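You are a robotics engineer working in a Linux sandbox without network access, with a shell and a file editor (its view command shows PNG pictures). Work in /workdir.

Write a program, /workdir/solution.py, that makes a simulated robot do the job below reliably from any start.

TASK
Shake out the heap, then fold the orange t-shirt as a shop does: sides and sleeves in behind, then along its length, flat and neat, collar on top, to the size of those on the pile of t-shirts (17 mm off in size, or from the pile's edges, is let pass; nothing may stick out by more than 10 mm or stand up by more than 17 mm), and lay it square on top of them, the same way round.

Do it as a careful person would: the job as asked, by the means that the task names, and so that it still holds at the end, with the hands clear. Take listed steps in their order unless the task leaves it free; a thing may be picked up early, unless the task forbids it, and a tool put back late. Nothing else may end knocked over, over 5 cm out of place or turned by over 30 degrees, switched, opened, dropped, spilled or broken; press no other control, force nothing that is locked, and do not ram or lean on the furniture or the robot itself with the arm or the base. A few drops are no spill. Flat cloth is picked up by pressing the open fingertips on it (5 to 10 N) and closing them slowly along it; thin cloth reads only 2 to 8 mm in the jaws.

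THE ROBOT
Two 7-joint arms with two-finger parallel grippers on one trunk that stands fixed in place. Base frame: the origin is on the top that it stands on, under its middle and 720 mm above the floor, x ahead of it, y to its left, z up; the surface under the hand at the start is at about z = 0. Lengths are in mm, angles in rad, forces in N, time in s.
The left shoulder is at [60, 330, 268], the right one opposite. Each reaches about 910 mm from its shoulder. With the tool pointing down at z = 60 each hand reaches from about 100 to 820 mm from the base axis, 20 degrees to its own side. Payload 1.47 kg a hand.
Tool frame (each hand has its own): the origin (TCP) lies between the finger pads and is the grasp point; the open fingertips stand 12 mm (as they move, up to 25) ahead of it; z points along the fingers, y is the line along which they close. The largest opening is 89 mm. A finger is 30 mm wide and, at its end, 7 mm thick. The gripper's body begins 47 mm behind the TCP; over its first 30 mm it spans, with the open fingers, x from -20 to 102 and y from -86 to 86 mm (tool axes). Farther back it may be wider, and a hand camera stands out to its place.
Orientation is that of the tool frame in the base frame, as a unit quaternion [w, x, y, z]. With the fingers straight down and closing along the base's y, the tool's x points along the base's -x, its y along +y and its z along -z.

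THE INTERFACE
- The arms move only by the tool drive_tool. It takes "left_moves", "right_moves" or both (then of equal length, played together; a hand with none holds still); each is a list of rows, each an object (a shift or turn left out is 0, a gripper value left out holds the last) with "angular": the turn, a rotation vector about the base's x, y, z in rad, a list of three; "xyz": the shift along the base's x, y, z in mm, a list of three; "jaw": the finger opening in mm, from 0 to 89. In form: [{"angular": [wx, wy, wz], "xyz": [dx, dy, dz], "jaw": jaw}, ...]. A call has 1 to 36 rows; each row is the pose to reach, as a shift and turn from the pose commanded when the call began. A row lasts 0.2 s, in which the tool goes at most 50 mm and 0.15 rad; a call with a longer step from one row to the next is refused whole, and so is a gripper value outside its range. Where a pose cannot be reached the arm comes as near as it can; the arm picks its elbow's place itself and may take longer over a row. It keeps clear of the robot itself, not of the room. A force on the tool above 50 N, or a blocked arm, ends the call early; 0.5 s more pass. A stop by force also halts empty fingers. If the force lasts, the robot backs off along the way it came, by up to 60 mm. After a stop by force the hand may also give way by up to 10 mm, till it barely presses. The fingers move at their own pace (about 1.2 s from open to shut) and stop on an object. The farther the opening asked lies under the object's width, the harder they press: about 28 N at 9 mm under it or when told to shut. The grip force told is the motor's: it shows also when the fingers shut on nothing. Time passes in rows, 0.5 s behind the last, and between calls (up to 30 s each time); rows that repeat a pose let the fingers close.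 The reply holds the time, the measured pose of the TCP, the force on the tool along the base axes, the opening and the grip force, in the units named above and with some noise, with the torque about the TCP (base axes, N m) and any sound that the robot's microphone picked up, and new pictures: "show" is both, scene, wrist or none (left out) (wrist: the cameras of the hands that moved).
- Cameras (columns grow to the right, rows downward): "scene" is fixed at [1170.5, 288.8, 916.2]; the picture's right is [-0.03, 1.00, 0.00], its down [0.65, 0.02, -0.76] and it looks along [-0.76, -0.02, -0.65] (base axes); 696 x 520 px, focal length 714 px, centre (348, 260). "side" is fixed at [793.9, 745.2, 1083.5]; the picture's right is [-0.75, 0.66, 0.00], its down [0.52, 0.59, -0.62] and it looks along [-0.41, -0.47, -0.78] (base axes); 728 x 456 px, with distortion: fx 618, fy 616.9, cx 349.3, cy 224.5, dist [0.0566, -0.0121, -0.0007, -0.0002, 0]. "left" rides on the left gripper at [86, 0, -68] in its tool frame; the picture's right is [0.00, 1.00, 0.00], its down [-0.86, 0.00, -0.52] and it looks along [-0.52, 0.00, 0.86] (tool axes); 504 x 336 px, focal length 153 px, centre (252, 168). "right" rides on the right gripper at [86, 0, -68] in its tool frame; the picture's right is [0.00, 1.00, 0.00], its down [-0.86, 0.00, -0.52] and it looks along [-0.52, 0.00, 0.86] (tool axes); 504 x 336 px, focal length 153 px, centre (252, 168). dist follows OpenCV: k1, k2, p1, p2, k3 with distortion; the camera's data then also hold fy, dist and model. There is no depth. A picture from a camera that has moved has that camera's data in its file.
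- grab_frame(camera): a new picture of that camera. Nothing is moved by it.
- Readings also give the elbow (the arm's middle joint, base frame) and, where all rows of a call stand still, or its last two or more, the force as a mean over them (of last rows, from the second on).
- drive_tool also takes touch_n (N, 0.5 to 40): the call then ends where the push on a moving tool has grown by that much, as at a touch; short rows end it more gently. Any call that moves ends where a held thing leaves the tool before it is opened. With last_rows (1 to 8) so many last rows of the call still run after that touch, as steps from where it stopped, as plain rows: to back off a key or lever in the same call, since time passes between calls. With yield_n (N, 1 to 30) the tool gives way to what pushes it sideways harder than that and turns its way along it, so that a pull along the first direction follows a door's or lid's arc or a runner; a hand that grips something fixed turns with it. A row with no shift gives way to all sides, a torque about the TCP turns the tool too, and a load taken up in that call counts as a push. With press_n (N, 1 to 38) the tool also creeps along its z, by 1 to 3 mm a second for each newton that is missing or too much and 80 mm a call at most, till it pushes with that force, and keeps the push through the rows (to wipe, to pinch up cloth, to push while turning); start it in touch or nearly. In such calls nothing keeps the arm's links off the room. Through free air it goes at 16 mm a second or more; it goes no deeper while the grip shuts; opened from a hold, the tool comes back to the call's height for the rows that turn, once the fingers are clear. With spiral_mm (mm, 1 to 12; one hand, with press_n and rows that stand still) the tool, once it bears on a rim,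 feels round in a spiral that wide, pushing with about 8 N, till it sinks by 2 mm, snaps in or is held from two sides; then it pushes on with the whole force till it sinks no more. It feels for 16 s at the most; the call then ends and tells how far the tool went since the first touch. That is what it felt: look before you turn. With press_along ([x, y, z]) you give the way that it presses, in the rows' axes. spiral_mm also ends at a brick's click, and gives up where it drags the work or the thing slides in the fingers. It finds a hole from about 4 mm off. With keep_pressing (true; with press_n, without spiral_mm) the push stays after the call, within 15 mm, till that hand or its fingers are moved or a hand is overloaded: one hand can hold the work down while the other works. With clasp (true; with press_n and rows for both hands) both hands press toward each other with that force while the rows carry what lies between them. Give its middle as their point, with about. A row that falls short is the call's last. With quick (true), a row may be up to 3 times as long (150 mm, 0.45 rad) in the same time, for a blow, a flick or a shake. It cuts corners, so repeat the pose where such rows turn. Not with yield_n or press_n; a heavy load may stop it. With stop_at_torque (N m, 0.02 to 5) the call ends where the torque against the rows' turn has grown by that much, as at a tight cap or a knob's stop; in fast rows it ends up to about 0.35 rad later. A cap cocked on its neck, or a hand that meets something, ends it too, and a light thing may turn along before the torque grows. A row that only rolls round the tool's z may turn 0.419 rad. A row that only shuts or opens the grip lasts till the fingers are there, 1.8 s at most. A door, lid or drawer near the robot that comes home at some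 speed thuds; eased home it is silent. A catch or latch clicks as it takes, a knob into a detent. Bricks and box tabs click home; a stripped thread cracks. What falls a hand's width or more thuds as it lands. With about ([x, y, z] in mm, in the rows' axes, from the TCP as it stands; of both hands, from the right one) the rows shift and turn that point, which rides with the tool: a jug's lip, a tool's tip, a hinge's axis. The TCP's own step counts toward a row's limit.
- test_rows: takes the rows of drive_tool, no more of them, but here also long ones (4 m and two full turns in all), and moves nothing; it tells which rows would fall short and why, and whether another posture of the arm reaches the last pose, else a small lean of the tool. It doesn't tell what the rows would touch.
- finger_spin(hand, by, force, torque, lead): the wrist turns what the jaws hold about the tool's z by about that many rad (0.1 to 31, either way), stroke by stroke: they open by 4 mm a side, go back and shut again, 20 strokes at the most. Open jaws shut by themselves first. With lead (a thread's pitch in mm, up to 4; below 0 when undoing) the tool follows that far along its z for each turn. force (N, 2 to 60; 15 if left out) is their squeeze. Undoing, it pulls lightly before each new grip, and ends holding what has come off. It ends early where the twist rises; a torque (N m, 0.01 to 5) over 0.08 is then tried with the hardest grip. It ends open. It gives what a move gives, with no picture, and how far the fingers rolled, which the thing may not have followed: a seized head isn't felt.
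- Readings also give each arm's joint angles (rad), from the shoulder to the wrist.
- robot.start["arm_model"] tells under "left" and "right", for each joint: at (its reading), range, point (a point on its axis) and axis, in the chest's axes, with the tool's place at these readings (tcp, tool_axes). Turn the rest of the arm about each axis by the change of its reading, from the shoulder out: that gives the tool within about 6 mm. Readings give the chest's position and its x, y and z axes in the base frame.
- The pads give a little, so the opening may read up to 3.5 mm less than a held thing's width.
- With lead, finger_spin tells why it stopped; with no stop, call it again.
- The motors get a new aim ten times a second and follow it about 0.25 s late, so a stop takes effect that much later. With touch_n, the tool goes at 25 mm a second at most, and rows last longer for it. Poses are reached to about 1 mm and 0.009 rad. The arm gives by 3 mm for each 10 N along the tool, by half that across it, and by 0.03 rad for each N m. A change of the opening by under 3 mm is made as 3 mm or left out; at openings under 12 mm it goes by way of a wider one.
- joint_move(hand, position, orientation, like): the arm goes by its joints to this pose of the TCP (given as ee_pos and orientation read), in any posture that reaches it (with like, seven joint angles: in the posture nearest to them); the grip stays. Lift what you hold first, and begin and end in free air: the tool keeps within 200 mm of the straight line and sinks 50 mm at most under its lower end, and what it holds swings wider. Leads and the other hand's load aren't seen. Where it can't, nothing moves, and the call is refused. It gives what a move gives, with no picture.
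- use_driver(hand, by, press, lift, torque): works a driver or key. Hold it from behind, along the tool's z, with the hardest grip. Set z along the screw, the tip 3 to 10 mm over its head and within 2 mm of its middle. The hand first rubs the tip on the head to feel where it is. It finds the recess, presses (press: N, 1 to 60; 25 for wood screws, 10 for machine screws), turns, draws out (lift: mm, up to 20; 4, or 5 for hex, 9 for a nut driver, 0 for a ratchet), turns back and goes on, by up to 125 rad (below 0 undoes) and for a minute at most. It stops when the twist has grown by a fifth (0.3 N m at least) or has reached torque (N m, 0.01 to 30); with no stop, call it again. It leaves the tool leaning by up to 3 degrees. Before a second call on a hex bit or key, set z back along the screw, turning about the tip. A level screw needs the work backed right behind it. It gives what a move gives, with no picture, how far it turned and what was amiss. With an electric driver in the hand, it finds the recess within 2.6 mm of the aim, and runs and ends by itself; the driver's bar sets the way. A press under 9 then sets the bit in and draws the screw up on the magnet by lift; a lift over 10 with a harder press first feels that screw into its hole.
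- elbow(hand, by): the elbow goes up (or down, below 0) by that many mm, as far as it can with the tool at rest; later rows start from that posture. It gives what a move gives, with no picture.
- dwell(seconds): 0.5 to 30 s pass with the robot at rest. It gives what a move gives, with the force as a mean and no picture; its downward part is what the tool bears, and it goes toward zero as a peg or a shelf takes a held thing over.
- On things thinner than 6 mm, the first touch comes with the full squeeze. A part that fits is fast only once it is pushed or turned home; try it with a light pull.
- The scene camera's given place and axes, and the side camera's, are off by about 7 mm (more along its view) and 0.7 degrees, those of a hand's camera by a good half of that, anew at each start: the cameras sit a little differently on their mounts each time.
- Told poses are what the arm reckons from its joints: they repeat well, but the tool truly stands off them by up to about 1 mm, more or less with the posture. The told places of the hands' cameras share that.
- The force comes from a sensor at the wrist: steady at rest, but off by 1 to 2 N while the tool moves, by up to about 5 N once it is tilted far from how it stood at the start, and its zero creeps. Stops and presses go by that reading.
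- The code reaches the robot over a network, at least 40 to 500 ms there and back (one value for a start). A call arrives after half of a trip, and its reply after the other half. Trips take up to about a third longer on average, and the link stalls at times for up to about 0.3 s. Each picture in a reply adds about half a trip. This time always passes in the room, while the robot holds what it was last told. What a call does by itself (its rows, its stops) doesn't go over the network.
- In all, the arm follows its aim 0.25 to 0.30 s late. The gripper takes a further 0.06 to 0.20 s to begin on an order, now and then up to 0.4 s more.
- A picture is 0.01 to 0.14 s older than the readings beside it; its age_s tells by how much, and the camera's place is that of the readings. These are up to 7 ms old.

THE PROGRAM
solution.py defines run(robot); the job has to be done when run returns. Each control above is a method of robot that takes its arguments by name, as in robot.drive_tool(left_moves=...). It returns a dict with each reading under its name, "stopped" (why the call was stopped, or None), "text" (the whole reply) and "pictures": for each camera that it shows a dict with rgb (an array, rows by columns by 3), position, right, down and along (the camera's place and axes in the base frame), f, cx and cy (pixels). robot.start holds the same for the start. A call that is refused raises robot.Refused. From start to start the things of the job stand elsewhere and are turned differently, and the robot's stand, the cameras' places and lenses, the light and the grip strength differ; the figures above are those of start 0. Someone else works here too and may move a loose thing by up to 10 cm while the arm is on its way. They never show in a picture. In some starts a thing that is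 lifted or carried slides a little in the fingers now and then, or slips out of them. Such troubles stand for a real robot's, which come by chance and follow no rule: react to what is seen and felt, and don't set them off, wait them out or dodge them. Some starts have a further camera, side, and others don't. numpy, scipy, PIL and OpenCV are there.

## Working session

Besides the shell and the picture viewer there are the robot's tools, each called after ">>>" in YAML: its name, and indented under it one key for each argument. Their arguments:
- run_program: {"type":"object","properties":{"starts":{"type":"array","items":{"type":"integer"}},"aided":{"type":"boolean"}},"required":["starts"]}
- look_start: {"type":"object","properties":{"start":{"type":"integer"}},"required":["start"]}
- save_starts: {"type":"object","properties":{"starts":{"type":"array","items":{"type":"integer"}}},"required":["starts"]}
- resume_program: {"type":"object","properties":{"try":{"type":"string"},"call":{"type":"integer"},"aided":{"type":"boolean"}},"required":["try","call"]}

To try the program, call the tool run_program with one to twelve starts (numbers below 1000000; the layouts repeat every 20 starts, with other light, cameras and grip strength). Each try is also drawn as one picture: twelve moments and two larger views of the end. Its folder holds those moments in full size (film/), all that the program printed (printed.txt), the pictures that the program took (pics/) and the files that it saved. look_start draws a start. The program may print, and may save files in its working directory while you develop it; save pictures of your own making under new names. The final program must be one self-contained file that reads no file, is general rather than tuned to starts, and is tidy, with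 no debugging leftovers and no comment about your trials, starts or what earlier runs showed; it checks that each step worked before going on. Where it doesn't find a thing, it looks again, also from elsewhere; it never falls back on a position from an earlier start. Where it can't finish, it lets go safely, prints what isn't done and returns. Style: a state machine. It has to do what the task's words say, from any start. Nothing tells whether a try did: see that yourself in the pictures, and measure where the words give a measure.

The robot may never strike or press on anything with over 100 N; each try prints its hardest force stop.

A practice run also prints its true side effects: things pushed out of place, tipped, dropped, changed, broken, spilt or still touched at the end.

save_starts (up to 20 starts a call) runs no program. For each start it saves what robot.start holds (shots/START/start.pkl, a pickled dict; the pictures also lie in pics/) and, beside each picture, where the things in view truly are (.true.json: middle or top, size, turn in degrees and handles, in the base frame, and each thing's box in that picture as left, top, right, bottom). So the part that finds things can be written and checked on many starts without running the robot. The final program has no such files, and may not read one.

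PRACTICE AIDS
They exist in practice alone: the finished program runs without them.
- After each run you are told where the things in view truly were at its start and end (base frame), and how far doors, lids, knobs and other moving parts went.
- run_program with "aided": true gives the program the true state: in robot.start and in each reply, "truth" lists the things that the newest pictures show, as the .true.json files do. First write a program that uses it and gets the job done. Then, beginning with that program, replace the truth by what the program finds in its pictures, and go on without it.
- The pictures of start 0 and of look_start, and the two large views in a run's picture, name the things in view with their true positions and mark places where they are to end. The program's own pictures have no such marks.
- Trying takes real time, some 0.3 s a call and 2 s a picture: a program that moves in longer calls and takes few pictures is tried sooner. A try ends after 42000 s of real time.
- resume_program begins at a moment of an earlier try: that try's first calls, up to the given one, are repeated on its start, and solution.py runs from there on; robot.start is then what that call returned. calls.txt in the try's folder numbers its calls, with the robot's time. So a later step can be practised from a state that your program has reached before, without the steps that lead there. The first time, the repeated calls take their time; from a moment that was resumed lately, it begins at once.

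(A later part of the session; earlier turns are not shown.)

View /workdir/runs/003_start2/film.png

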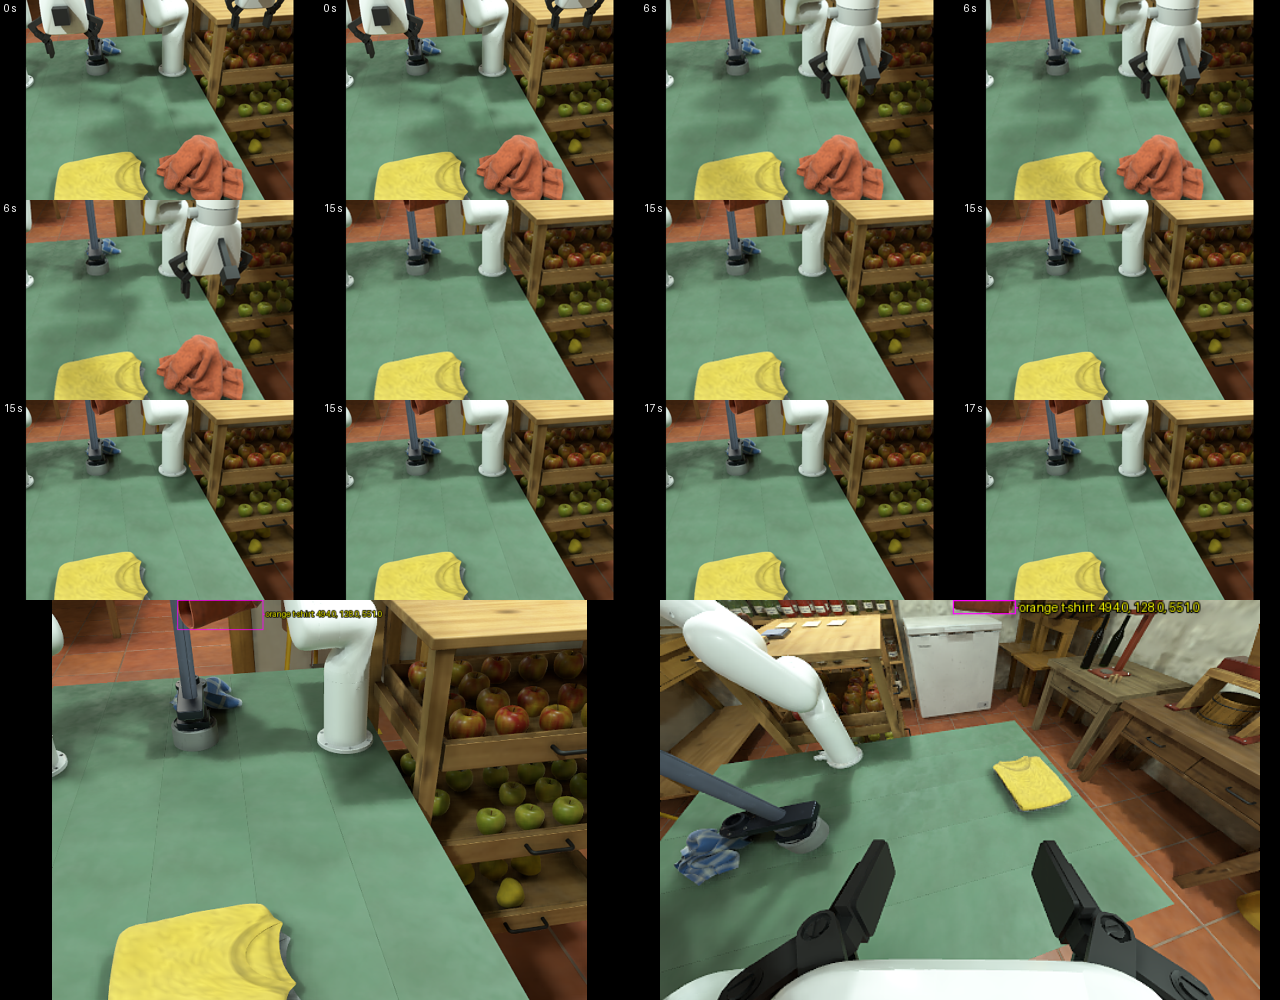

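>>> run_program:
  starts: [2]
  aided: true

```text
start 2: the program ran to its end; ended at 0 s after 0 calls; force stops 0; side effects: none; picture: runs/004_start2/film.png
truly, at the start (base frame, mm): orange t-shirt middle [658.0, 272.0, 32.0], its own corners (two of the hem, then the upper outer ends) [[683.0, 196.0, 1.0], [656.0, 264.0, 1.0], [741.0, 345.0, 1.0], [598.0, 199.0, 1.0]], the middle of its top edge [658.0, 359.0, 5.0], 21% lying open; apple middle [193.0, 554.0, 79.0], turned 58.0 degrees; folded yellow t-shirt middle [664.0, 16.0, 31.0], turned 2.0 degrees; folded grey t-shirt middle [670.0, 26.0, 10.0], turned -1.0 degrees; apple middle [189.0, 653.0, 78.0], turned -37.0 degrees; apple middle [97.0, 554.0, 76.0], turned -161.0 degrees; apple middle [192.0, 751.0, 76.0], turned -171.0 degrees; apple middle [97.0, 652.0, 78.0], turned 14.0 degrees
truly, at the end (base frame, mm): orange t-shirt middle [658.0, 272.0, 32.0], its own corners (two of the hem, then the upper outer ends) [[683.0, 196.0, 1.0], [656.0, 264.0, 1.0], [741.0, 345.0, 1.0], [598.0, 199.0, 1.0]], the middle of its top edge [658.0, 359.0, 5.0], 21% lying open; apple middle [193.0, 554.0, 79.0], turned 58.0 degrees; folded yellow t-shirt middle [664.0, 16.0, 31.0], turned 2.0 degrees; folded grey t-shirt middle [670.0, 26.0, 10.0], turned -1.0 degrees; apple middle [189.0, 653.0, 78.0], turned -37.0 degrees; apple middle [97.0, 554.0, 76.0], turned -161.0 degrees; apple middle [192.0, 751.0, 76.0], turned -171.0 degrees; apple middle [97.0, 652.0, 78.0], turned 14.0 degrees
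cwd /workdir/runs/004_start2
2 ['.link', 'solution.py', 'printed.txt', 'pics'] 2 solution.py
```

```bash
cd /workdir; cat dev/lib0.py dev/e2.py > solution.py; python3 -m py_compile solution.py
```

```text
(no output)
```

>>> run_program:
  starts: [2,22,7,27,1,10,8,12,5,6,9,11]
  aided: true

```text
start 2: the program ran to its end; ended at 57 s after 30 calls; force stops 0; side effects: none; picture: runs/005_start2/film.png
truly, at the start (base frame, mm): orange t-shirt middle [658.0, 272.0, 32.0], its own corners (two of the hem, then the upper outer ends) [[683.0, 196.0, 1.0], [656.0, 264.0, 1.0], [741.0, 345.0, 1.0], [598.0, 199.0, 1.0]], the middle of its top edge [658.0, 359.0, 5.0], 21% lying open; apple middle [193.0, 554.0, 79.0], turned 58.0 degrees; folded yellow t-shirt middle [664.0, 16.0, 31.0], turned 2.0 degrees; folded grey t-shirt middle [670.0, 26.0, 10.0], turned -1.0 degrees; apple middle [189.0, 653.0, 78.0], turned -37.0 degrees; apple middle [97.0, 554.0, 76.0], turned -161.0 degrees; apple middle [192.0, 751.0, 76.0], turned -171.0 degrees; apple middle [97.0, 652.0, 78.0], turned 14.0 degrees
truly, at the end (base frame, mm): orange t-shirt middle [314.0, -39.0, 8.0], its own corners (two of the hem, then the upper outer ends) [[484.0, -217.0, 2.0], [521.0, 89.0, 13.0], [214.0, 187.0, 7.0], [197.0, -182.0, 14.0]], the middle of its top edge [329.0, -23.0, 9.0], 66% lying open
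)]
[16 t=38.9 real=1434] go stop=None l:[350, 182, 539] w3.3 F[-0.4, -1.0, -0.7] q[-0.5, -0.7, 0.5, 1.7, 0.3, 1.8, 0.1] r:[351, -183, 540] w4.1 F[0.2, 1.0, -0.5] q[0.4, -0.5, 0.1, 1.7, -0.1, 1.7, 0.5]
[17 t=41.7 real=1534] shake stop=None l:[350, 182, 540] w3.3 F[-0.2, -0.7, -0.8] q[-0.5, -0.7, 0.5, 1.7, 0.3, 1.8, 0.1] r:[351, -182, 539] w4.1 F[-0.2, 1.5, -0.4] q[0.4, -0.5, 0.1, 1.7, -0.1, 1.7, 0.5]
[18] snap left [([[361.0, -185.0, 239.0], [397.0, 114.0, 235.0], [346.0, 184.0, 512.0], [344.0, -182.0, 516.0]], [375.0, -10.0, 417.0], 0.14, 536.0)]
[19] snap right [([[363.0, -186.0, 239.0], [398.0, 114.0, 235.0], [346.0, 184.0, 512.0], [344.0, -182.0, 516.0]], [376.0, -10.0, 417.0], 0.13, 536.0)]
[20] snap scene [([[362.0, -186.0, 239.0], [397.0, 114.0, 235.0], [346.0, 184.0, 512.0], [344.0, -182.0, 516.0]], [376.0, -10.0, 417.0], 0.13, 536.0)]
[21] snap side [([[362.0, -186.0, 239.0], [398.0, 114.0, 235.0], [346.0, 184.0, 512.0], [344.0, -182.0, 516.0]], [376.0, -10.0, 417.0], 0.13, 536.0)]
[22] snap left [([[362.0, -186.0, 239.0], [397.0, 114.0, 235.0], [346.0, 184.0, 512.0], [344.0, -182.0, 516.0]], [376.0, -10.0, 417.0], 0.13, 536.0)]
[23 t=46.3 real=1697] go stop=None l:[530, 181, 325] w3.3 F[-0.1, -1.1, -0.5] q[-0.7, -0.1, 1.0, 1.9, 0.1, 1.2, 0.3] r:[530, -182, 328] w4.1 F[0.6, 1.2, -0.1] q[0.3, -0.1, -0.0, 1.9, -0.0, 1.2, 0.3]
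[24 t=50.0 real=1810] go stop=None l:[225, 182, 40] w3.3 F[0.0, -0.7, -0.2] q[0.3, -0.5, 0.6, 3.1, 0.6, 0.5, 0.4] r:[225, -181, 41] w4.1 F[1.4, 0.5, 1.9] q[0.6, -0.5, 0.2, 3.1, 0.2, 0.5, 0.6]
[25 t=52.6 real=1874] jaw stop=None l:[225, 182, 40] w40.3 F[0.1, 0.1, 0.0] q[0.3, -0.5, 0.6, 3.1, 0.6, 0.5, 0.4] r:[225, -181, 39] w40.0 F[0.1, -0.1, 0.6] q[0.6, -0.4, 0.2, 3.1, 0.2, 0.5, 0.6]
[26 t=55.7 real=1902] go stop=None l:[420, 130, 450] w40.3 F[-0.1, -0.1, -0.4] q[0.0, -0.2, 0.4, 1.6, 0.1, 1.7, 0.5] r:[420, -130, 450] w40.0 F[0.4, 0.1, -0.6] q[0.5, -0.1, 0.0, 1.5, 0.0, 1.7, 0.5]
[27] snap left [([[484.0, -217.0, 2.0], [521.0, 89.0, 13.0], [214.0, 187.0, 7.0], [197.0, -182.0, 14.0]], [329.0, -23.0, 9.0], 0.66, 35.0)]
[28] snap right [([[484.0, -217.0, 2.0], [521.0, 89.0, 13.0], [214.0, 187.0, 7.0], [197.0, -182.0, 14.0]], [329.0, -23.0, 9.0], 0.66, 35.0)]
[29] snap scene [([[484.0, -217.0, 2.0], [521.0, 89.0, 13.0], [214.0, 187.0, 7.0], [197.0, -182.0, 14.0]], [329.0, -23.0, 9.0], 0.66, 35.0)]
[30] snap side [([[484.0, -217.0, 2.0], [521.0, 89.0, 13.0], [214.0, 187.0, 7.0], [197.0, -182.0, 14.0]], [329.0, -23.0, 9.0], 0.66, 35.0)]

start 22: the program ran to its end; ended at 55 s after 30 calls; force stops 0; side effects: none; picture: runs/005_start22/film.png
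truly, at the start (base frame, mm): orange t-shirt middle [658.0, 271.0, 32.0], its own corners (two of the hem, then the upper outer ends) [[683.0, 196.0, 1.0], [657.0, 264.0, 1.0], [741.0, 345.0, 1.0], [598.0, 199.0, 1.0]], the middle of its top edge [659.0, 358.0, 5.0], 21% lying open; folded yellow t-shirt middle [664.0, 15.0, 31.0], turned 2.0 degrees; apple middle [193.0, 554.0, 79.0], turned 58.0 degrees; folded grey t-shirt middle [670.0, 26.0, 10.0], turned -1.0 degrees; apple middle [189.0, 653.0, 78.0], turned -37.0 degrees
truly, at the end (base frame, mm): orange t-shirt middle [326.0, -26.0, 8.0], its own corners (two of the hem, then the upper outer ends) [[134.0, -181.0, 6.0], [147.0, 127.0, 2.0], [375.0, 184.0, 1.0], [369.0, -186.0, 26.0]], the middle of its top edge [316.0, -5.0, 6.0], 64% lying open
2.0)]
[16 t=38.5 real=1493] go stop=None l:[350, 179, 540] w3.6 F[-0.2, -1.0, -0.3] q[-0.5, -0.7, 0.5, 1.6, 0.3, 1.8, 0.1] r:[351, -179, 540] w6.4 F[0.3, 0.8, -0.7] q[0.4, -0.5, 0.1, 1.7, -0.1, 1.7, 0.5]
[17 t=41.6 real=1607] shake stop=None l:[351, 180, 540] w3.6 F[-0.1, -0.9, -0.4] q[-0.5, -0.7, 0.5, 1.6, 0.3, 1.8, 0.1] r:[350, -178, 540] w6.4 F[0.2, 1.0, -0.4] q[0.4, -0.5, 0.1, 1.7, -0.1, 1.7, 0.5]
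[18] snap left [([[349.0, -178.0, 244.0], [389.0, 120.0, 245.0], [351.0, 181.0, 512.0], [346.0, -178.0, 521.0]], [383.0, -10.0, 427.0], 0.15, 536.0)]
[19] snap right [([[342.0, -179.0, 244.0], [337.0, 121.0, 250.0], [351.0, 181.0, 512.0], [346.0, -178.0, 521.0]], [373.0, -10.0, 427.0], 0.16, 536.0)]
[20] snap scene [([[373.0, -180.0, 243.0], [397.0, 121.0, 245.0], [351.0, 181.0, 512.0], [346.0, -178.0, 521.0]], [382.0, -10.0, 427.0], 0.14, 536.0)]
[21] snap side [([[374.0, -181.0, 243.0], [429.0, 117.0, 249.0], [351.0, 181.0, 512.0], [346.0, -178.0, 521.0]], [380.0, -10.0, 427.0], 0.15, 536.0)]
[22] snap left [([[364.0, -180.0, 243.0], [391.0, 121.0, 245.0], [351.0, 181.0, 512.0], [346.0, -178.0, 521.0]], [380.0, -10.0, 427.0], 0.14, 536.0)]
[23 t=45.8 real=1739] go stop=None l:[89, 177, 318] w3.6 F[0.0, -0.6, -0.3] q[-0.1, -1.7, 0.4, 2.5, 0.5, 2.1, 0.2] r:[91, -179, 317] w6.4 F[0.1, 0.7, -0.3] q[0.6, -1.4, 0.4, 2.6, 0.3, 1.8, 0.8]
[24 t=48.9 real=1823] go stop=None l:[387, 178, 39] w3.6 F[-0.2, -0.4, 0.2] q[-1.1, -1.0, 1.6, 2.5, 1.3, 1.1, -0.4] r:[387, -177, 40] w6.4 F[-0.4, 0.8, 1.9] q[0.2, 0.0, 0.3, 2.6, -0.0, 0.5, 0.4]
[25 t=50.6 real=1866] jaw stop=None l:[387, 179, 39] w39.6 F[-0.2, 0.0, -0.1] q[-1.1, -1.0, 1.6, 2.5, 1.3, 1.1, -0.4] r:[386, -178, 40] w40.4 F[0.1, 0.0, 0.2] q[0.2, 0.0, 0.3, 2.6, -0.0, 0.5, 0.4]
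[26 t=54.0 real=1891] go stop=None l:[420, 130, 450] w39.6 F[0.1, -0.1, -0.1] q[-1.2, -0.7, 1.0, 1.5, 0.6, 2.0, -0.0] r:[419, -130, 450] w40.4 F[0.0, 0.3, -0.2] q[0.2, -0.2, 0.3, 1.6, 0.0, 1.7, 0.5]
[27] snap left [([[134.0, -181.0, 6.0], [147.0, 127.0, 2.0], [375.0, 184.0, 1.0], [369.0, -186.0, 26.0]], [316.0, -5.0, 6.0], 0.64, 37.0)]
[28] snap right [([[134.0, -181.0, 6.0], [147.0, 127.0, 2.0], [375.0, 184.0, 1.0], [369.0, -186.0, 26.0]], [316.0, -5.0, 6.0], 0.64, 37.0)]
[29] snap scene [([[134.0, -181.0, 6.0], [147.0, 127.0, 2.0], [375.0, 184.0, 1.0], [369.0, -186.0, 26.0]], [316.0, -5.0, 6.0], 0.64, 37.0)]
[30] snap side [([[134.0, -181.0, 6.0], [147.0, 127.0, 2.0], [375.0, 184.0, 1.0], [369.0, -186.0, 26.0]], [316.0, -5.0, 6.0], 0.64, 37.0)]

start 7: the program ran to its end; ended at 70 s after 33 calls; force stops 0; side effects: none; picture: runs/005_start7/film.png
truly, at the start (base frame, mm): orange t-shirt middle [668.0, 273.0, 32.0], its own corners (two of the hem, then the upper outer ends) [[681.0, 195.0, 1.0], [666.0, 266.0, 1.0], [761.0, 333.0, 1.0], [598.0, 210.0, 1.0]], the middle of its top edge [682.0, 359.0, 5.0], 21% lying open; folded yellow t-shirt middle [612.0, 12.0, 31.0], turned 20.0 degrees; folded grey t-shirt middle [614.0, 25.0, 10.0], turned 18.0 degrees; apple middle [193.0, 554.0, 79.0], turned 58.0 degrees; apple middle [189.0, 653.0, 78.0], turned -37.0 degrees
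truly, at the end (base frame, mm): orange t-shirt middle [386.0, -332.0, 16.0], its own corners (two of the hem, then the upper outer ends) [[399.0, -345.0, 3.0], [554.0, -377.0, 2.0], [524.0, -320.0, 1.0], [216.0, -334.0, 10.0]], the middle of its top edge [364.0, -250.0, 2.0], 37% lying open; apple middle [193.0, 554.0, 79.0], turned 58.0 degrees; apple middle [97.0, 554.0, 76.0], turned -161.0 degrees; apple middle [189.0, 653.0, 78.0], turned -37.0 degrees; apple middle [2.0, 553.0, 79.0], turned 145.0 degrees; apple middle [98.0, 652.0, 78.0], turned 14.0 degrees; date stamp middle [-70.0, 550.0, 339.0], turned 90.0 degrees; apple middle [2.0, 651.0, 78.0], turned 95.0 degrees
 F[0.0, -0.1, -0.3] q[-1.1, -0.5, 0.6, 1.4, 0.3, 2.1, -0.9] r:[349, -321, 541] w4.8 F[-0.2, 0.2, -0.7] q[0.4, -0.6, -0.3, 1.7, 0.0, 1.8, -0.6]
[21] snap left [([[345.0, -322.0, 247.0], [418.0, -304.0, 105.0], [363.0, -307.0, 137.0], [345.0, -325.0, 518.0]], [341.0, -244.0, 342.0], 0.11, 530.0)]
[22] snap right [([[347.0, -323.0, 246.0], [417.0, -306.0, 103.0], [365.0, -310.0, 135.0], [345.0, -325.0, 516.0]], [341.0, -244.0, 341.0], 0.11, 529.0)]
[23] snap scene [([[345.0, -326.0, 246.0], [415.0, -314.0, 103.0], [364.0, -314.0, 136.0], [345.0, -325.0, 517.0]], [343.0, -244.0, 341.0], 0.11, 529.0)]
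[24] snap side [([[345.0, -326.0, 246.0], [415.0, -313.0, 103.0], [362.0, -315.0, 136.0], [345.0, -325.0, 517.0]], [343.0, -244.0, 341.0], 0.11, 529.0)]
[25] snap left [([[346.0, -324.0, 246.0], [417.0, -307.0, 104.0], [364.0, -310.0, 136.0], [345.0, -325.0, 517.0]], [341.0, -244.0, 341.0], 0.11, 529.0)]
[26 t=60.6 real=2024] go stop=None l:[530, 320, 456] w22.0 F[0.2, 0.1, -0.5] q[-1.4, -0.3, 1.2, 1.5, 0.3, 1.6, -0.2] r:[531, -320, 456] w4.5 F[-0.4, 0.2, -0.7] q[0.3, -0.1, -0.3, 1.5, -0.0, 1.6, 0.0]
[27 t=65.5 real=2104] go stop=stopped in row 13 (left hand): the arm was blocked; the commanded pose is now the measured one l:[284, 320, 186] w22.0 F[0.0, -0.4, -0.1] q[0.3, -1.0, -0.3, 2.9, -0.3, 1.2, 0.3] r:[283, -320, 184] w4.5 F[-0.3, 0.1, -0.2] q[0.2, -1.0, -0.2, 2.9, -0.2, 1.2, 0.2]
[28 t=67.0 real=2125] jaw stop=None l:[284, 320, 186] w40.0 F[0.0, 0.0, -0.3] q[0.3, -1.0, -0.3, 2.9, -0.3, 1.2, 0.3] r:[284, -320, 186] w39.5 F[-0.4, 0.2, 0.1] q[0.2, -1.0, -0.2, 2.9, -0.2, 1.2, 0.2]
[29 t=69.1 real=2133] go stop=stopped in row 2 (left hand): the arm was blocked (upper arm on something outside); the commanded pose is now the measured one l:[284, 321, 185] w40.0 F[0.0, -0.1, 0.1] q[0.3, -1.0, -0.3, 2.9, -0.3, 1.2, 0.3] r:[284, -320, 186] w39.5 F[-0.2, -0.1, -0.1] q[0.2, -1.0, -0.2, 2.9, -0.2, 1.2, 0.2]
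[30] snap left [([[399.0, -345.0, 3.0], [554.0, -377.0, 2.0], [524.0, -320.0, 1.0], [216.0, -334.0, 10.0]], [364.0, -250.0, 2.0], 0.37, 48.0)]
[31] snap right [([[399.0, -345.0, 3.0], [554.0, -377.0, 2.0], [524.0, -320.0, 1.0], [216.0, -334.0, 10.0]], [364.0, -250.0, 2.0], 0.37, 48.0)]
[32] snap scene [([[399.0, -345.0, 3.0], [554.0, -377.0, 2.0], [524.0, -320.0, 1.0], [216.0, -334.0, 10.0]], [364.0, -250.0, 2.0], 0.37, 48.0)]
[33] snap side [([[399.0, -345.0, 3.0], [554.0, -377.0, 2.0], [524.0, -320.0, 1.0], [216.0, -334.0, 10.0]], [364.0, -250.0, 2.0], 0.37, 48.0)]

start 27: the program ran to its end; ended at 60 s after 30 calls; force stops 0; side effects: wash tee is still touched; picture: runs/005_start27/film.png
truly, at the start (base frame, mm): orange t-shirt middle [668.0, 273.0, 32.0], its own corners (two of the hem, then the upper outer ends) [[681.0, 195.0, 1.0], [666.0, 266.0, 1.0], [761.0, 333.0, 1.0], [598.0, 210.0, 1.0]], the middle of its top edge [682.0, 359.0, 5.0], 21% lying open; folded yellow t-shirt middle [612.0, 12.0, 31.0], turned 20.0 degrees; folded grey t-shirt middle [614.0, 25.0, 10.0], turned 18.0 degrees; apple middle [193.0, 554.0, 79.0], turned 58.0 degrees; apple middle [189.0, 653.0, 78.0], turned -37.0 degrees; apple middle [97.0, 554.0, 76.0], turned -161.0 degrees; apple middle [98.0, 652.0, 78.0], turned 14.0 degrees
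truly, at the end (base frame, mm): orange t-shirt middle [87.0, -17.0, 19.0], its own corners (two of the hem, then the upper outer ends) [[76.0, -183.0, 2.0], [113.0, 109.0, 1.0], [30.0, 202.0, 4.0], [64.0, -179.0, 12.0]], the middle of its top edge [50.0, 8.0, 13.0], 27% lying open
, -0.7, 0.4, 1.7, 0.3, 1.8, 0.0] r:[350, -207, 540] w1.6 F[-0.2, 1.3, -0.3] q[0.5, -0.5, 0.0, 1.7, -0.1, 1.7, 0.5]
[17 t=45.5 real=1362] shake stop=None l:[350, 208, 540] w4.0 F[0.1, -1.2, 0.0] q[-0.5, -0.7, 0.5, 1.7, 0.3, 1.8, 0.0] r:[350, -208, 541] w1.6 F[0.0, 1.2, -0.1] q[0.5, -0.5, 0.0, 1.7, -0.1, 1.7, 0.5]
[18] snap left [([[329.0, -194.0, 232.0], [352.0, 105.0, 220.0], [351.0, 207.0, 511.0], [343.0, -182.0, 442.0]], [334.0, -7.0, 411.0], 0.16, 522.0)]
[19] snap right [([[373.0, -196.0, 231.0], [404.0, 104.0, 222.0], [351.0, 207.0, 511.0], [348.0, -183.0, 441.0]], [338.0, -7.0, 410.0], 0.18, 522.0)]
[20] snap scene [([[346.0, -196.0, 231.0], [369.0, 104.0, 220.0], [351.0, 207.0, 511.0], [345.0, -182.0, 442.0]], [336.0, -7.0, 410.0], 0.13, 522.0)]
[21] snap side [([[358.0, -195.0, 230.0], [394.0, 104.0, 221.0], [351.0, 207.0, 511.0], [346.0, -183.0, 442.0]], [339.0, -7.0, 410.0], 0.16, 522.0)]
[22] snap left [([[353.0, -196.0, 230.0], [377.0, 104.0, 220.0], [351.0, 207.0, 511.0], [346.0, -182.0, 442.0]], [337.0, -7.0, 410.0], 0.13, 522.0)]
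[23 t=50.7 real=1503] go stop=None l:[90, 206, 340] w4.0 F[0.2, -0.9, 0.1] q[-0.2, -1.7, 0.3, 2.5, 0.4, 2.1, 0.1] r:[90, -206, 340] w1.6 F[0.5, 0.7, 0.0] q[0.6, -1.4, 0.3, 2.5, 0.2, 1.9, 0.8]
[24 t=52.3 real=1549] go stop=stopped in row 1 (left hand): the arm was blocked (upper arm on something outside); the commanded pose is now the measured one l:[92, 206, 341] w4.0 F[0.2, -0.9, -0.2] q[0.2, -1.5, 0.3, 2.5, 0.3, 2.0, 0.4] r:[90, -206, 339] w1.6 F[0.1, 1.2, -0.7] q[0.6, -1.4, 0.3, 2.5, 0.2, 1.9, 0.8]
[25 t=54.0 real=1592] jaw stop=None l:[91, 206, 341] w40.0 F[0.1, 0.0, 0.1] q[0.2, -1.5, 0.3, 2.5, 0.3, 2.0, 0.4] r:[90, -206, 340] w39.6 F[-0.3, 0.2, 0.3] q[0.6, -1.4, 0.3, 2.5, 0.2, 1.9, 0.8]
[26 t=58.1 real=1670] go stop=None l:[420, 131, 449] w40.0 F[0.5, -0.1, 0.0] q[-0.2, -0.2, 0.6, 1.6, 0.1, 1.7, 0.4] r:[420, -130, 450] w39.6 F[0.3, 0.3, 0.4] q[0.4, -0.1, 0.1, 1.6, 0.0, 1.7, 0.5]
[27] snap left [([[76.0, -183.0, 2.0], [113.0, 109.0, 1.0], [30.0, 202.0, 4.0], [64.0, -179.0, 12.0]], [50.0, 8.0, 13.0], 0.27, 55.0)]
[28] snap right [([[76.0, -183.0, 2.0], [113.0, 109.0, 1.0], [30.0, 202.0, 4.0], [64.0, -179.0, 12.0]], [50.0, 8.0, 13.0], 0.27, 55.0)]
[29] snap scene [([[76.0, -183.0, 2.0], [113.0, 109.0, 1.0], [30.0, 202.0, 4.0], [64.0, -179.0, 12.0]], [50.0, 8.0, 13.0], 0.27, 55.0)]
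[30] snap side [([[76.0, -183.0, 2.0], [113.0, 109.0, 1.0], [30.0, 202.0, 4.0], [64.0, -179.0, 12.0]], [50.0, 8.0, 13.0], 0.27, 55.0)]

start 1: the program ran to its end; ended at 54 s after 30 calls; force stops 0; side effects: none; picture: runs/005_start1/film.png
truly, at the start (base frame, mm): orange t-shirt middle [534.0, 1.0, 32.0], its own corners (two of the hem, then the upper outer ends) [[481.0, -58.0, 1.0], [526.0, -1.0, 1.0], [638.0, -34.0, 1.0], [440.0, 16.0, 1.0]], the middle of its top edge [609.0, 44.0, 5.0], 21% lying open; folded yellow t-shirt middle [268.0, -135.0, 31.0], turned -57.0 degrees; folded grey t-shirt middle [282.0, -138.0, 10.0], turned -59.0 degrees; apple middle [387.0, 538.0, 79.0], turned 13.0 degrees
truly, at the end (base frame, mm): orange t-shirt middle [355.0, 94.0, 13.0], its own corners (two of the hem, then the upper outer ends) [[171.0, -54.0, 9.0], [199.0, 229.0, 2.0], [395.0, 286.0, 27.0], [358.0, -31.0, 25.0]], the middle of its top edge [359.0, 118.0, 7.0], 62% lying open
F[0.1, -0.8, 0.2] q[0.0, -0.5, 0.1, 1.7, 0.0, 1.7, 0.1] r:[400, -94, 540] w1.5 F[-0.2, 1.2, 0.4] q[0.4, -0.2, 0.3, 1.4, -0.1, 1.7, 0.6]
[17 t=40.6 real=1222] shake stop=None l:[401, 292, 540] w3.5 F[0.0, -1.2, 0.4] q[0.0, -0.5, 0.1, 1.7, 0.0, 1.7, 0.1] r:[400, -93, 539] w1.5 F[-0.3, 1.2, 0.4] q[0.3, -0.2, 0.3, 1.4, -0.1, 1.7, 0.6]
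[18] snap left [([[417.0, -59.0, 215.0], [463.0, 231.0, 233.0], [395.0, 294.0, 511.0], [403.0, -63.0, 430.0]], [396.0, 112.0, 435.0], 0.16, 538.0)]
[19] snap right [([[417.0, -59.0, 215.0], [460.0, 233.0, 233.0], [395.0, 294.0, 510.0], [403.0, -63.0, 430.0]], [394.0, 112.0, 435.0], 0.16, 538.0)]
[20] snap scene [([[421.0, -59.0, 215.0], [463.0, 232.0, 233.0], [395.0, 294.0, 510.0], [403.0, -63.0, 430.0]], [396.0, 112.0, 435.0], 0.16, 538.0)]
[21] snap side [([[417.0, -59.0, 215.0], [461.0, 233.0, 233.0], [395.0, 294.0, 510.0], [403.0, -63.0, 430.0]], [395.0, 112.0, 435.0], 0.16, 537.0)]
[22] snap left [([[418.0, -60.0, 215.0], [462.0, 232.0, 233.0], [395.0, 294.0, 510.0], [403.0, -64.0, 430.0]], [395.0, 112.0, 435.0], 0.16, 537.0)]
[23 t=44.8 real=1331] go stop=None l:[130, 293, 346] w3.5 F[0.1, -1.0, -0.2] q[0.1, -1.5, 0.1, 2.5, 0.1, 2.0, 0.1] r:[130, -93, 346] w1.5 F[-0.3, 1.1, 0.3] q[0.6, -1.0, 0.5, 2.4, 0.3, 1.6, 0.9]
[24 t=48.1 real=1421] go stop=stopped in row 13 (left hand): the arm was blocked; the commanded pose is now the measured one l:[415, 292, 78] w3.5 F[0.0, -1.2, 0.4] q[-0.0, -0.1, 0.2, 2.7, 0.0, 0.6, 0.1] r:[416, -94, 74] w1.5 F[0.3, -0.1, -1.6] q[0.2, 0.1, 0.4, 2.4, -0.1, 0.6, 0.7]
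[25 t=49.5 real=1459] jaw stop=None l:[415, 292, 78] w39.6 F[0.2, -0.3, 0.4] q[-0.0, -0.1, 0.2, 2.7, 0.0, 0.6, 0.1] r:[416, -92, 76] w39.6 F[-0.4, 0.2, 0.1] q[0.2, 0.1, 0.4, 2.4, -0.1, 0.6, 0.7]
[26 t=53.0 real=1474] go stop=None l:[420, 231, 449] w39.2 F[0.4, 0.1, 0.4] q[0.0, -0.3, 0.2, 1.7, 0.1, 1.7, 0.2] r:[420, -30, 449] w39.6 F[-0.1, 0.1, -0.1] q[0.3, 0.1, 0.4, 1.3, -0.0, 1.8, 0.7]
[27] snap left [([[171.0, -54.0, 9.0], [199.0, 229.0, 2.0], [395.0, 286.0, 27.0], [358.0, -31.0, 25.0]], [359.0, 118.0, 7.0], 0.62, 55.0)]
[28] snap right [([[171.0, -54.0, 9.0], [199.0, 229.0, 2.0], [395.0, 286.0, 27.0], [358.0, -31.0, 25.0]], [359.0, 118.0, 7.0], 0.62, 55.0)]
[29] snap scene [([[171.0, -54.0, 9.0], [199.0, 229.0, 2.0], [395.0, 286.0, 27.0], [358.0, -31.0, 25.0]], [359.0, 118.0, 7.0], 0.62, 55.0)]
[30] snap side [([[171.0, -54.0, 9.0], [199.0, 229.0, 2.0], [395.0, 286.0, 27.0], [358.0, -31.0, 25.0]], [359.0, 118.0, 7.0], 0.62, 55.0)]

start 10: the program ran to its end; ended at 59 s after 30 calls; force stops 1, the hardest at 100 N; side effects: none; picture: runs/005_start10/film.png
truly, at the start (base frame, mm): orange t-shirt middle [516.0, 28.0, 32.0], its own corners (two of the hem, then the upper outer ends) [[466.0, -34.0, 1.0], [508.0, 26.0, 1.0], [622.0, -1.0, 1.0], [421.0, 39.0, 1.0]], the middle of its top edge [588.0, 75.0, 5.0], 21% lying open; folded yellow t-shirt middle [287.0, -195.0, 31.0], turned -47.0 degrees; folded grey t-shirt middle [302.0, -196.0, 10.0], turned -50.0 degrees; apple middle [387.0, 538.0, 79.0], turned 13.0 degrees; apple middle [319.0, 606.0, 76.0], turned 154.0 degrees; apple middle [454.0, 611.0, 78.0], turned -82.0 degrees
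truly, at the end (base frame, mm): orange t-shirt middle [350.0, 68.0, 9.0], its own corners (two of the hem, then the upper outer ends) [[545.0, -100.0, 2.0], [555.0, 211.0, -17.0], [253.0, 289.0, 8.0], [311.0, -86.0, 48.0]], the middle of its top edge [311.0, 89.0, 2.0], 71% lying open
.2 F[0.6, 1.6, -0.8] q[0.3, -0.2, 0.3, 1.4, -0.1, 1.7, 0.7]
[17 t=40.2 real=1254] shake stop=None l:[401, 279, 540] w3.3 F[-0.1, -0.8, 0.0] q[0.6, -0.5, -0.3, 1.7, -0.2, 1.7, 0.3] r:[400, -80, 540] w3.0 F[0.5, 1.6, -0.4] q[0.3, -0.2, 0.4, 1.4, -0.1, 1.7, 0.7]
[18] snap left [([[474.0, -70.0, 232.0], [532.0, 221.0, 252.0], [396.0, 280.0, 520.0], [408.0, -98.0, 440.0]], [392.0, 97.0, 432.0], 0.3, 543.0)]
[19] snap right [([[390.0, -65.0, 227.0], [383.0, 236.0, 241.0], [396.0, 280.0, 520.0], [408.0, -98.0, 440.0]], [403.0, 96.0, 431.0], 0.18, 543.0)]
[20] snap scene [([[450.0, -70.0, 227.0], [479.0, 232.0, 238.0], [396.0, 280.0, 520.0], [409.0, -101.0, 441.0]], [404.0, 96.0, 431.0], 0.23, 543.0)]
[21] snap side [([[407.0, -67.0, 226.0], [428.0, 237.0, 235.0], [396.0, 280.0, 520.0], [408.0, -99.0, 440.0]], [402.0, 96.0, 431.0], 0.17, 543.0)]
[22] snap left [([[439.0, -69.0, 226.0], [450.0, 235.0, 235.0], [396.0, 280.0, 520.0], [408.0, -99.0, 440.0]], [401.0, 96.0, 431.0], 0.19, 543.0)]
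[23 t=46.0 real=1427] go stop=None l:[560, 279, 334] w3.3 F[-0.1, -1.2, 0.0] q[0.6, -0.0, -0.5, 1.8, -0.0, 1.2, 0.1] r:[560, -79, 335] w3.0 F[0.2, 1.4, -0.7] q[0.3, 0.2, 0.3, 1.6, -0.1, 1.3, 0.5]
[24 t=50.6 real=1584] go stop=stopped in row 13 (right hand): the force on the tool passed its limit at 100 N (the readings are from after the stop); the commanded pose is now the measured one l:[263, 279, 56] w3.3 F[-0.8, -0.5, -1.1] q[0.9, -0.8, -0.9, 3.1, -0.9, 0.9, 0.8] r:[270, -71, 70] w2.2 F[-0.2, 1.5, 0.8] q[0.4, -0.2, 0.5, 2.8, 0.1, 0.5, 0.8]
[25 t=52.4 real=1643] jaw stop=None l:[264, 278, 57] w40.3 F[0.2, 0.0, -0.2] q[0.9, -0.8, -0.9, 3.1, -0.9, 0.9, 0.8] r:[270, -72, 69] w39.6 F[-0.1, 1.2, 1.6] q[0.4, -0.2, 0.5, 2.8, 0.1, 0.5, 0.8]
[26 t=56.4 real=1692] go stop=None l:[420, 230, 450] w40.3 F[0.2, 0.0, 0.0] q[1.3, -0.4, -0.7, 1.7, -0.3, 1.8, 0.6] r:[420, -30, 448] w39.6 F[-0.1, 0.0, 0.1] q[0.4, 0.1, 0.3, 1.3, -0.0, 1.7, 0.7]
[27] snap left [([[545.0, -100.0, 2.0], [555.0, 211.0, -17.0], [253.0, 289.0, 8.0], [311.0, -86.0, 48.0]], [311.0, 89.0, 2.0], 0.71, 56.0)]
[28] snap right [([[545.0, -100.0, 2.0], [555.0, 211.0, -17.0], [253.0, 289.0, 8.0], [311.0, -86.0, 48.0]], [311.0, 89.0, 2.0], 0.71, 56.0)]
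[29] snap scene [([[545.0, -100.0, 2.0], [555.0, 211.0, -17.0], [253.0, 289.0, 8.0], [311.0, -86.0, 48.0]], [311.0, 89.0, 2.0], 0.71, 56.0)]
[30] snap side [([[545.0, -100.0, 2.0], [555.0, 211.0, -17.0], [253.0, 289.0, 8.0], [311.0, -86.0, 48.0]], [311.0, 89.0, 2.0], 0.71, 56.0)]

start 8: the program ran to its end; ended at 59 s after 31 calls; force stops 2, the hardest at 62 N; side effects: wash tee is still touched; picture: runs/005_start8/film.png
truly, at the start (base frame, mm): orange t-shirt middle [519.0, 0.0, 32.0], its own corners (two of the hem, then the upper outer ends) [[472.0, -64.0, 1.0], [512.0, -3.0, 1.0], [627.0, -25.0, 1.0], [425.0, 7.0, 1.0]], the middle of its top edge [590.0, 50.0, 5.0], 21% lying open; folded yellow t-shirt middle [276.0, -172.0, 31.0], turned -12.0 degrees; folded grey t-shirt middle [287.0, -167.0, 10.0], turned -15.0 degrees; apple middle [387.0, 538.0, 79.0], turned 13.0 degrees
truly, at the end (base frame, mm): orange t-shirt middle [289.0, 397.0, 112.0], its own corners (two of the hem, then the upper outer ends) [[104.0, 429.0, 13.0], [320.0, 339.0, 26.0], [373.0, 411.0, 307.0], [196.0, 412.0, 7.0]], the middle of its top edge [346.0, 313.0, 131.0], 20% lying open; folded yellow t-shirt middle [276.0, -172.0, 31.0], turned -12.0 degrees; apple middle [387.0, 538.0, 79.0], turned 13.0 degrees; folded grey t-shirt middle [287.0, -167.0, 10.0], turned -15.0 degrees; apple middle [319.0, 606.0, 76.0], turned 154.0 degrees; apple middle [454.0, 611.0, 78.0], turned -82.0 degrees; date stamp middle [198.0, 721.0, 339.0], turned 45.0 degrees; apple middle [389.0, 675.0, 78.0], turned -31.0 degrees; apple middle [251.0, 672.0, 79.0], turned 100.0 degrees; apple middle [320.0, 741.0, 78.0], turned 50.0 degrees; top apple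 tray middle [448.0, 754.0, 52.0], slid to 0.0 (shut 0.0, open 336.0); apple middle [187.0, 740.0, 77.0], turned 55.0 degrees
truly, parts that move: top apple tray slides from 0 (shut) to 336 (open) mm: 0 at the start, 0 to 0 on the way, 0 at the end
, -0.7] r:[400, -220, 540] w0.0 F[0.1, 0.4, 0.2] q[0.2, -0.3, 0.1, 1.4, -0.1, 1.9, 1.1]
[19] snap left [([[352.0, 359.0, 50.0], [390.0, 354.0, 190.0], [403.0, 422.0, 512.0], [445.0, 427.0, 74.0]], [376.0, 376.0, 303.0], 0.09, 527.0)]
[20] snap right [([[352.0, 359.0, 50.0], [390.0, 354.0, 190.0], [403.0, 422.0, 512.0], [446.0, 427.0, 74.0]], [376.0, 375.0, 303.0], 0.09, 527.0)]
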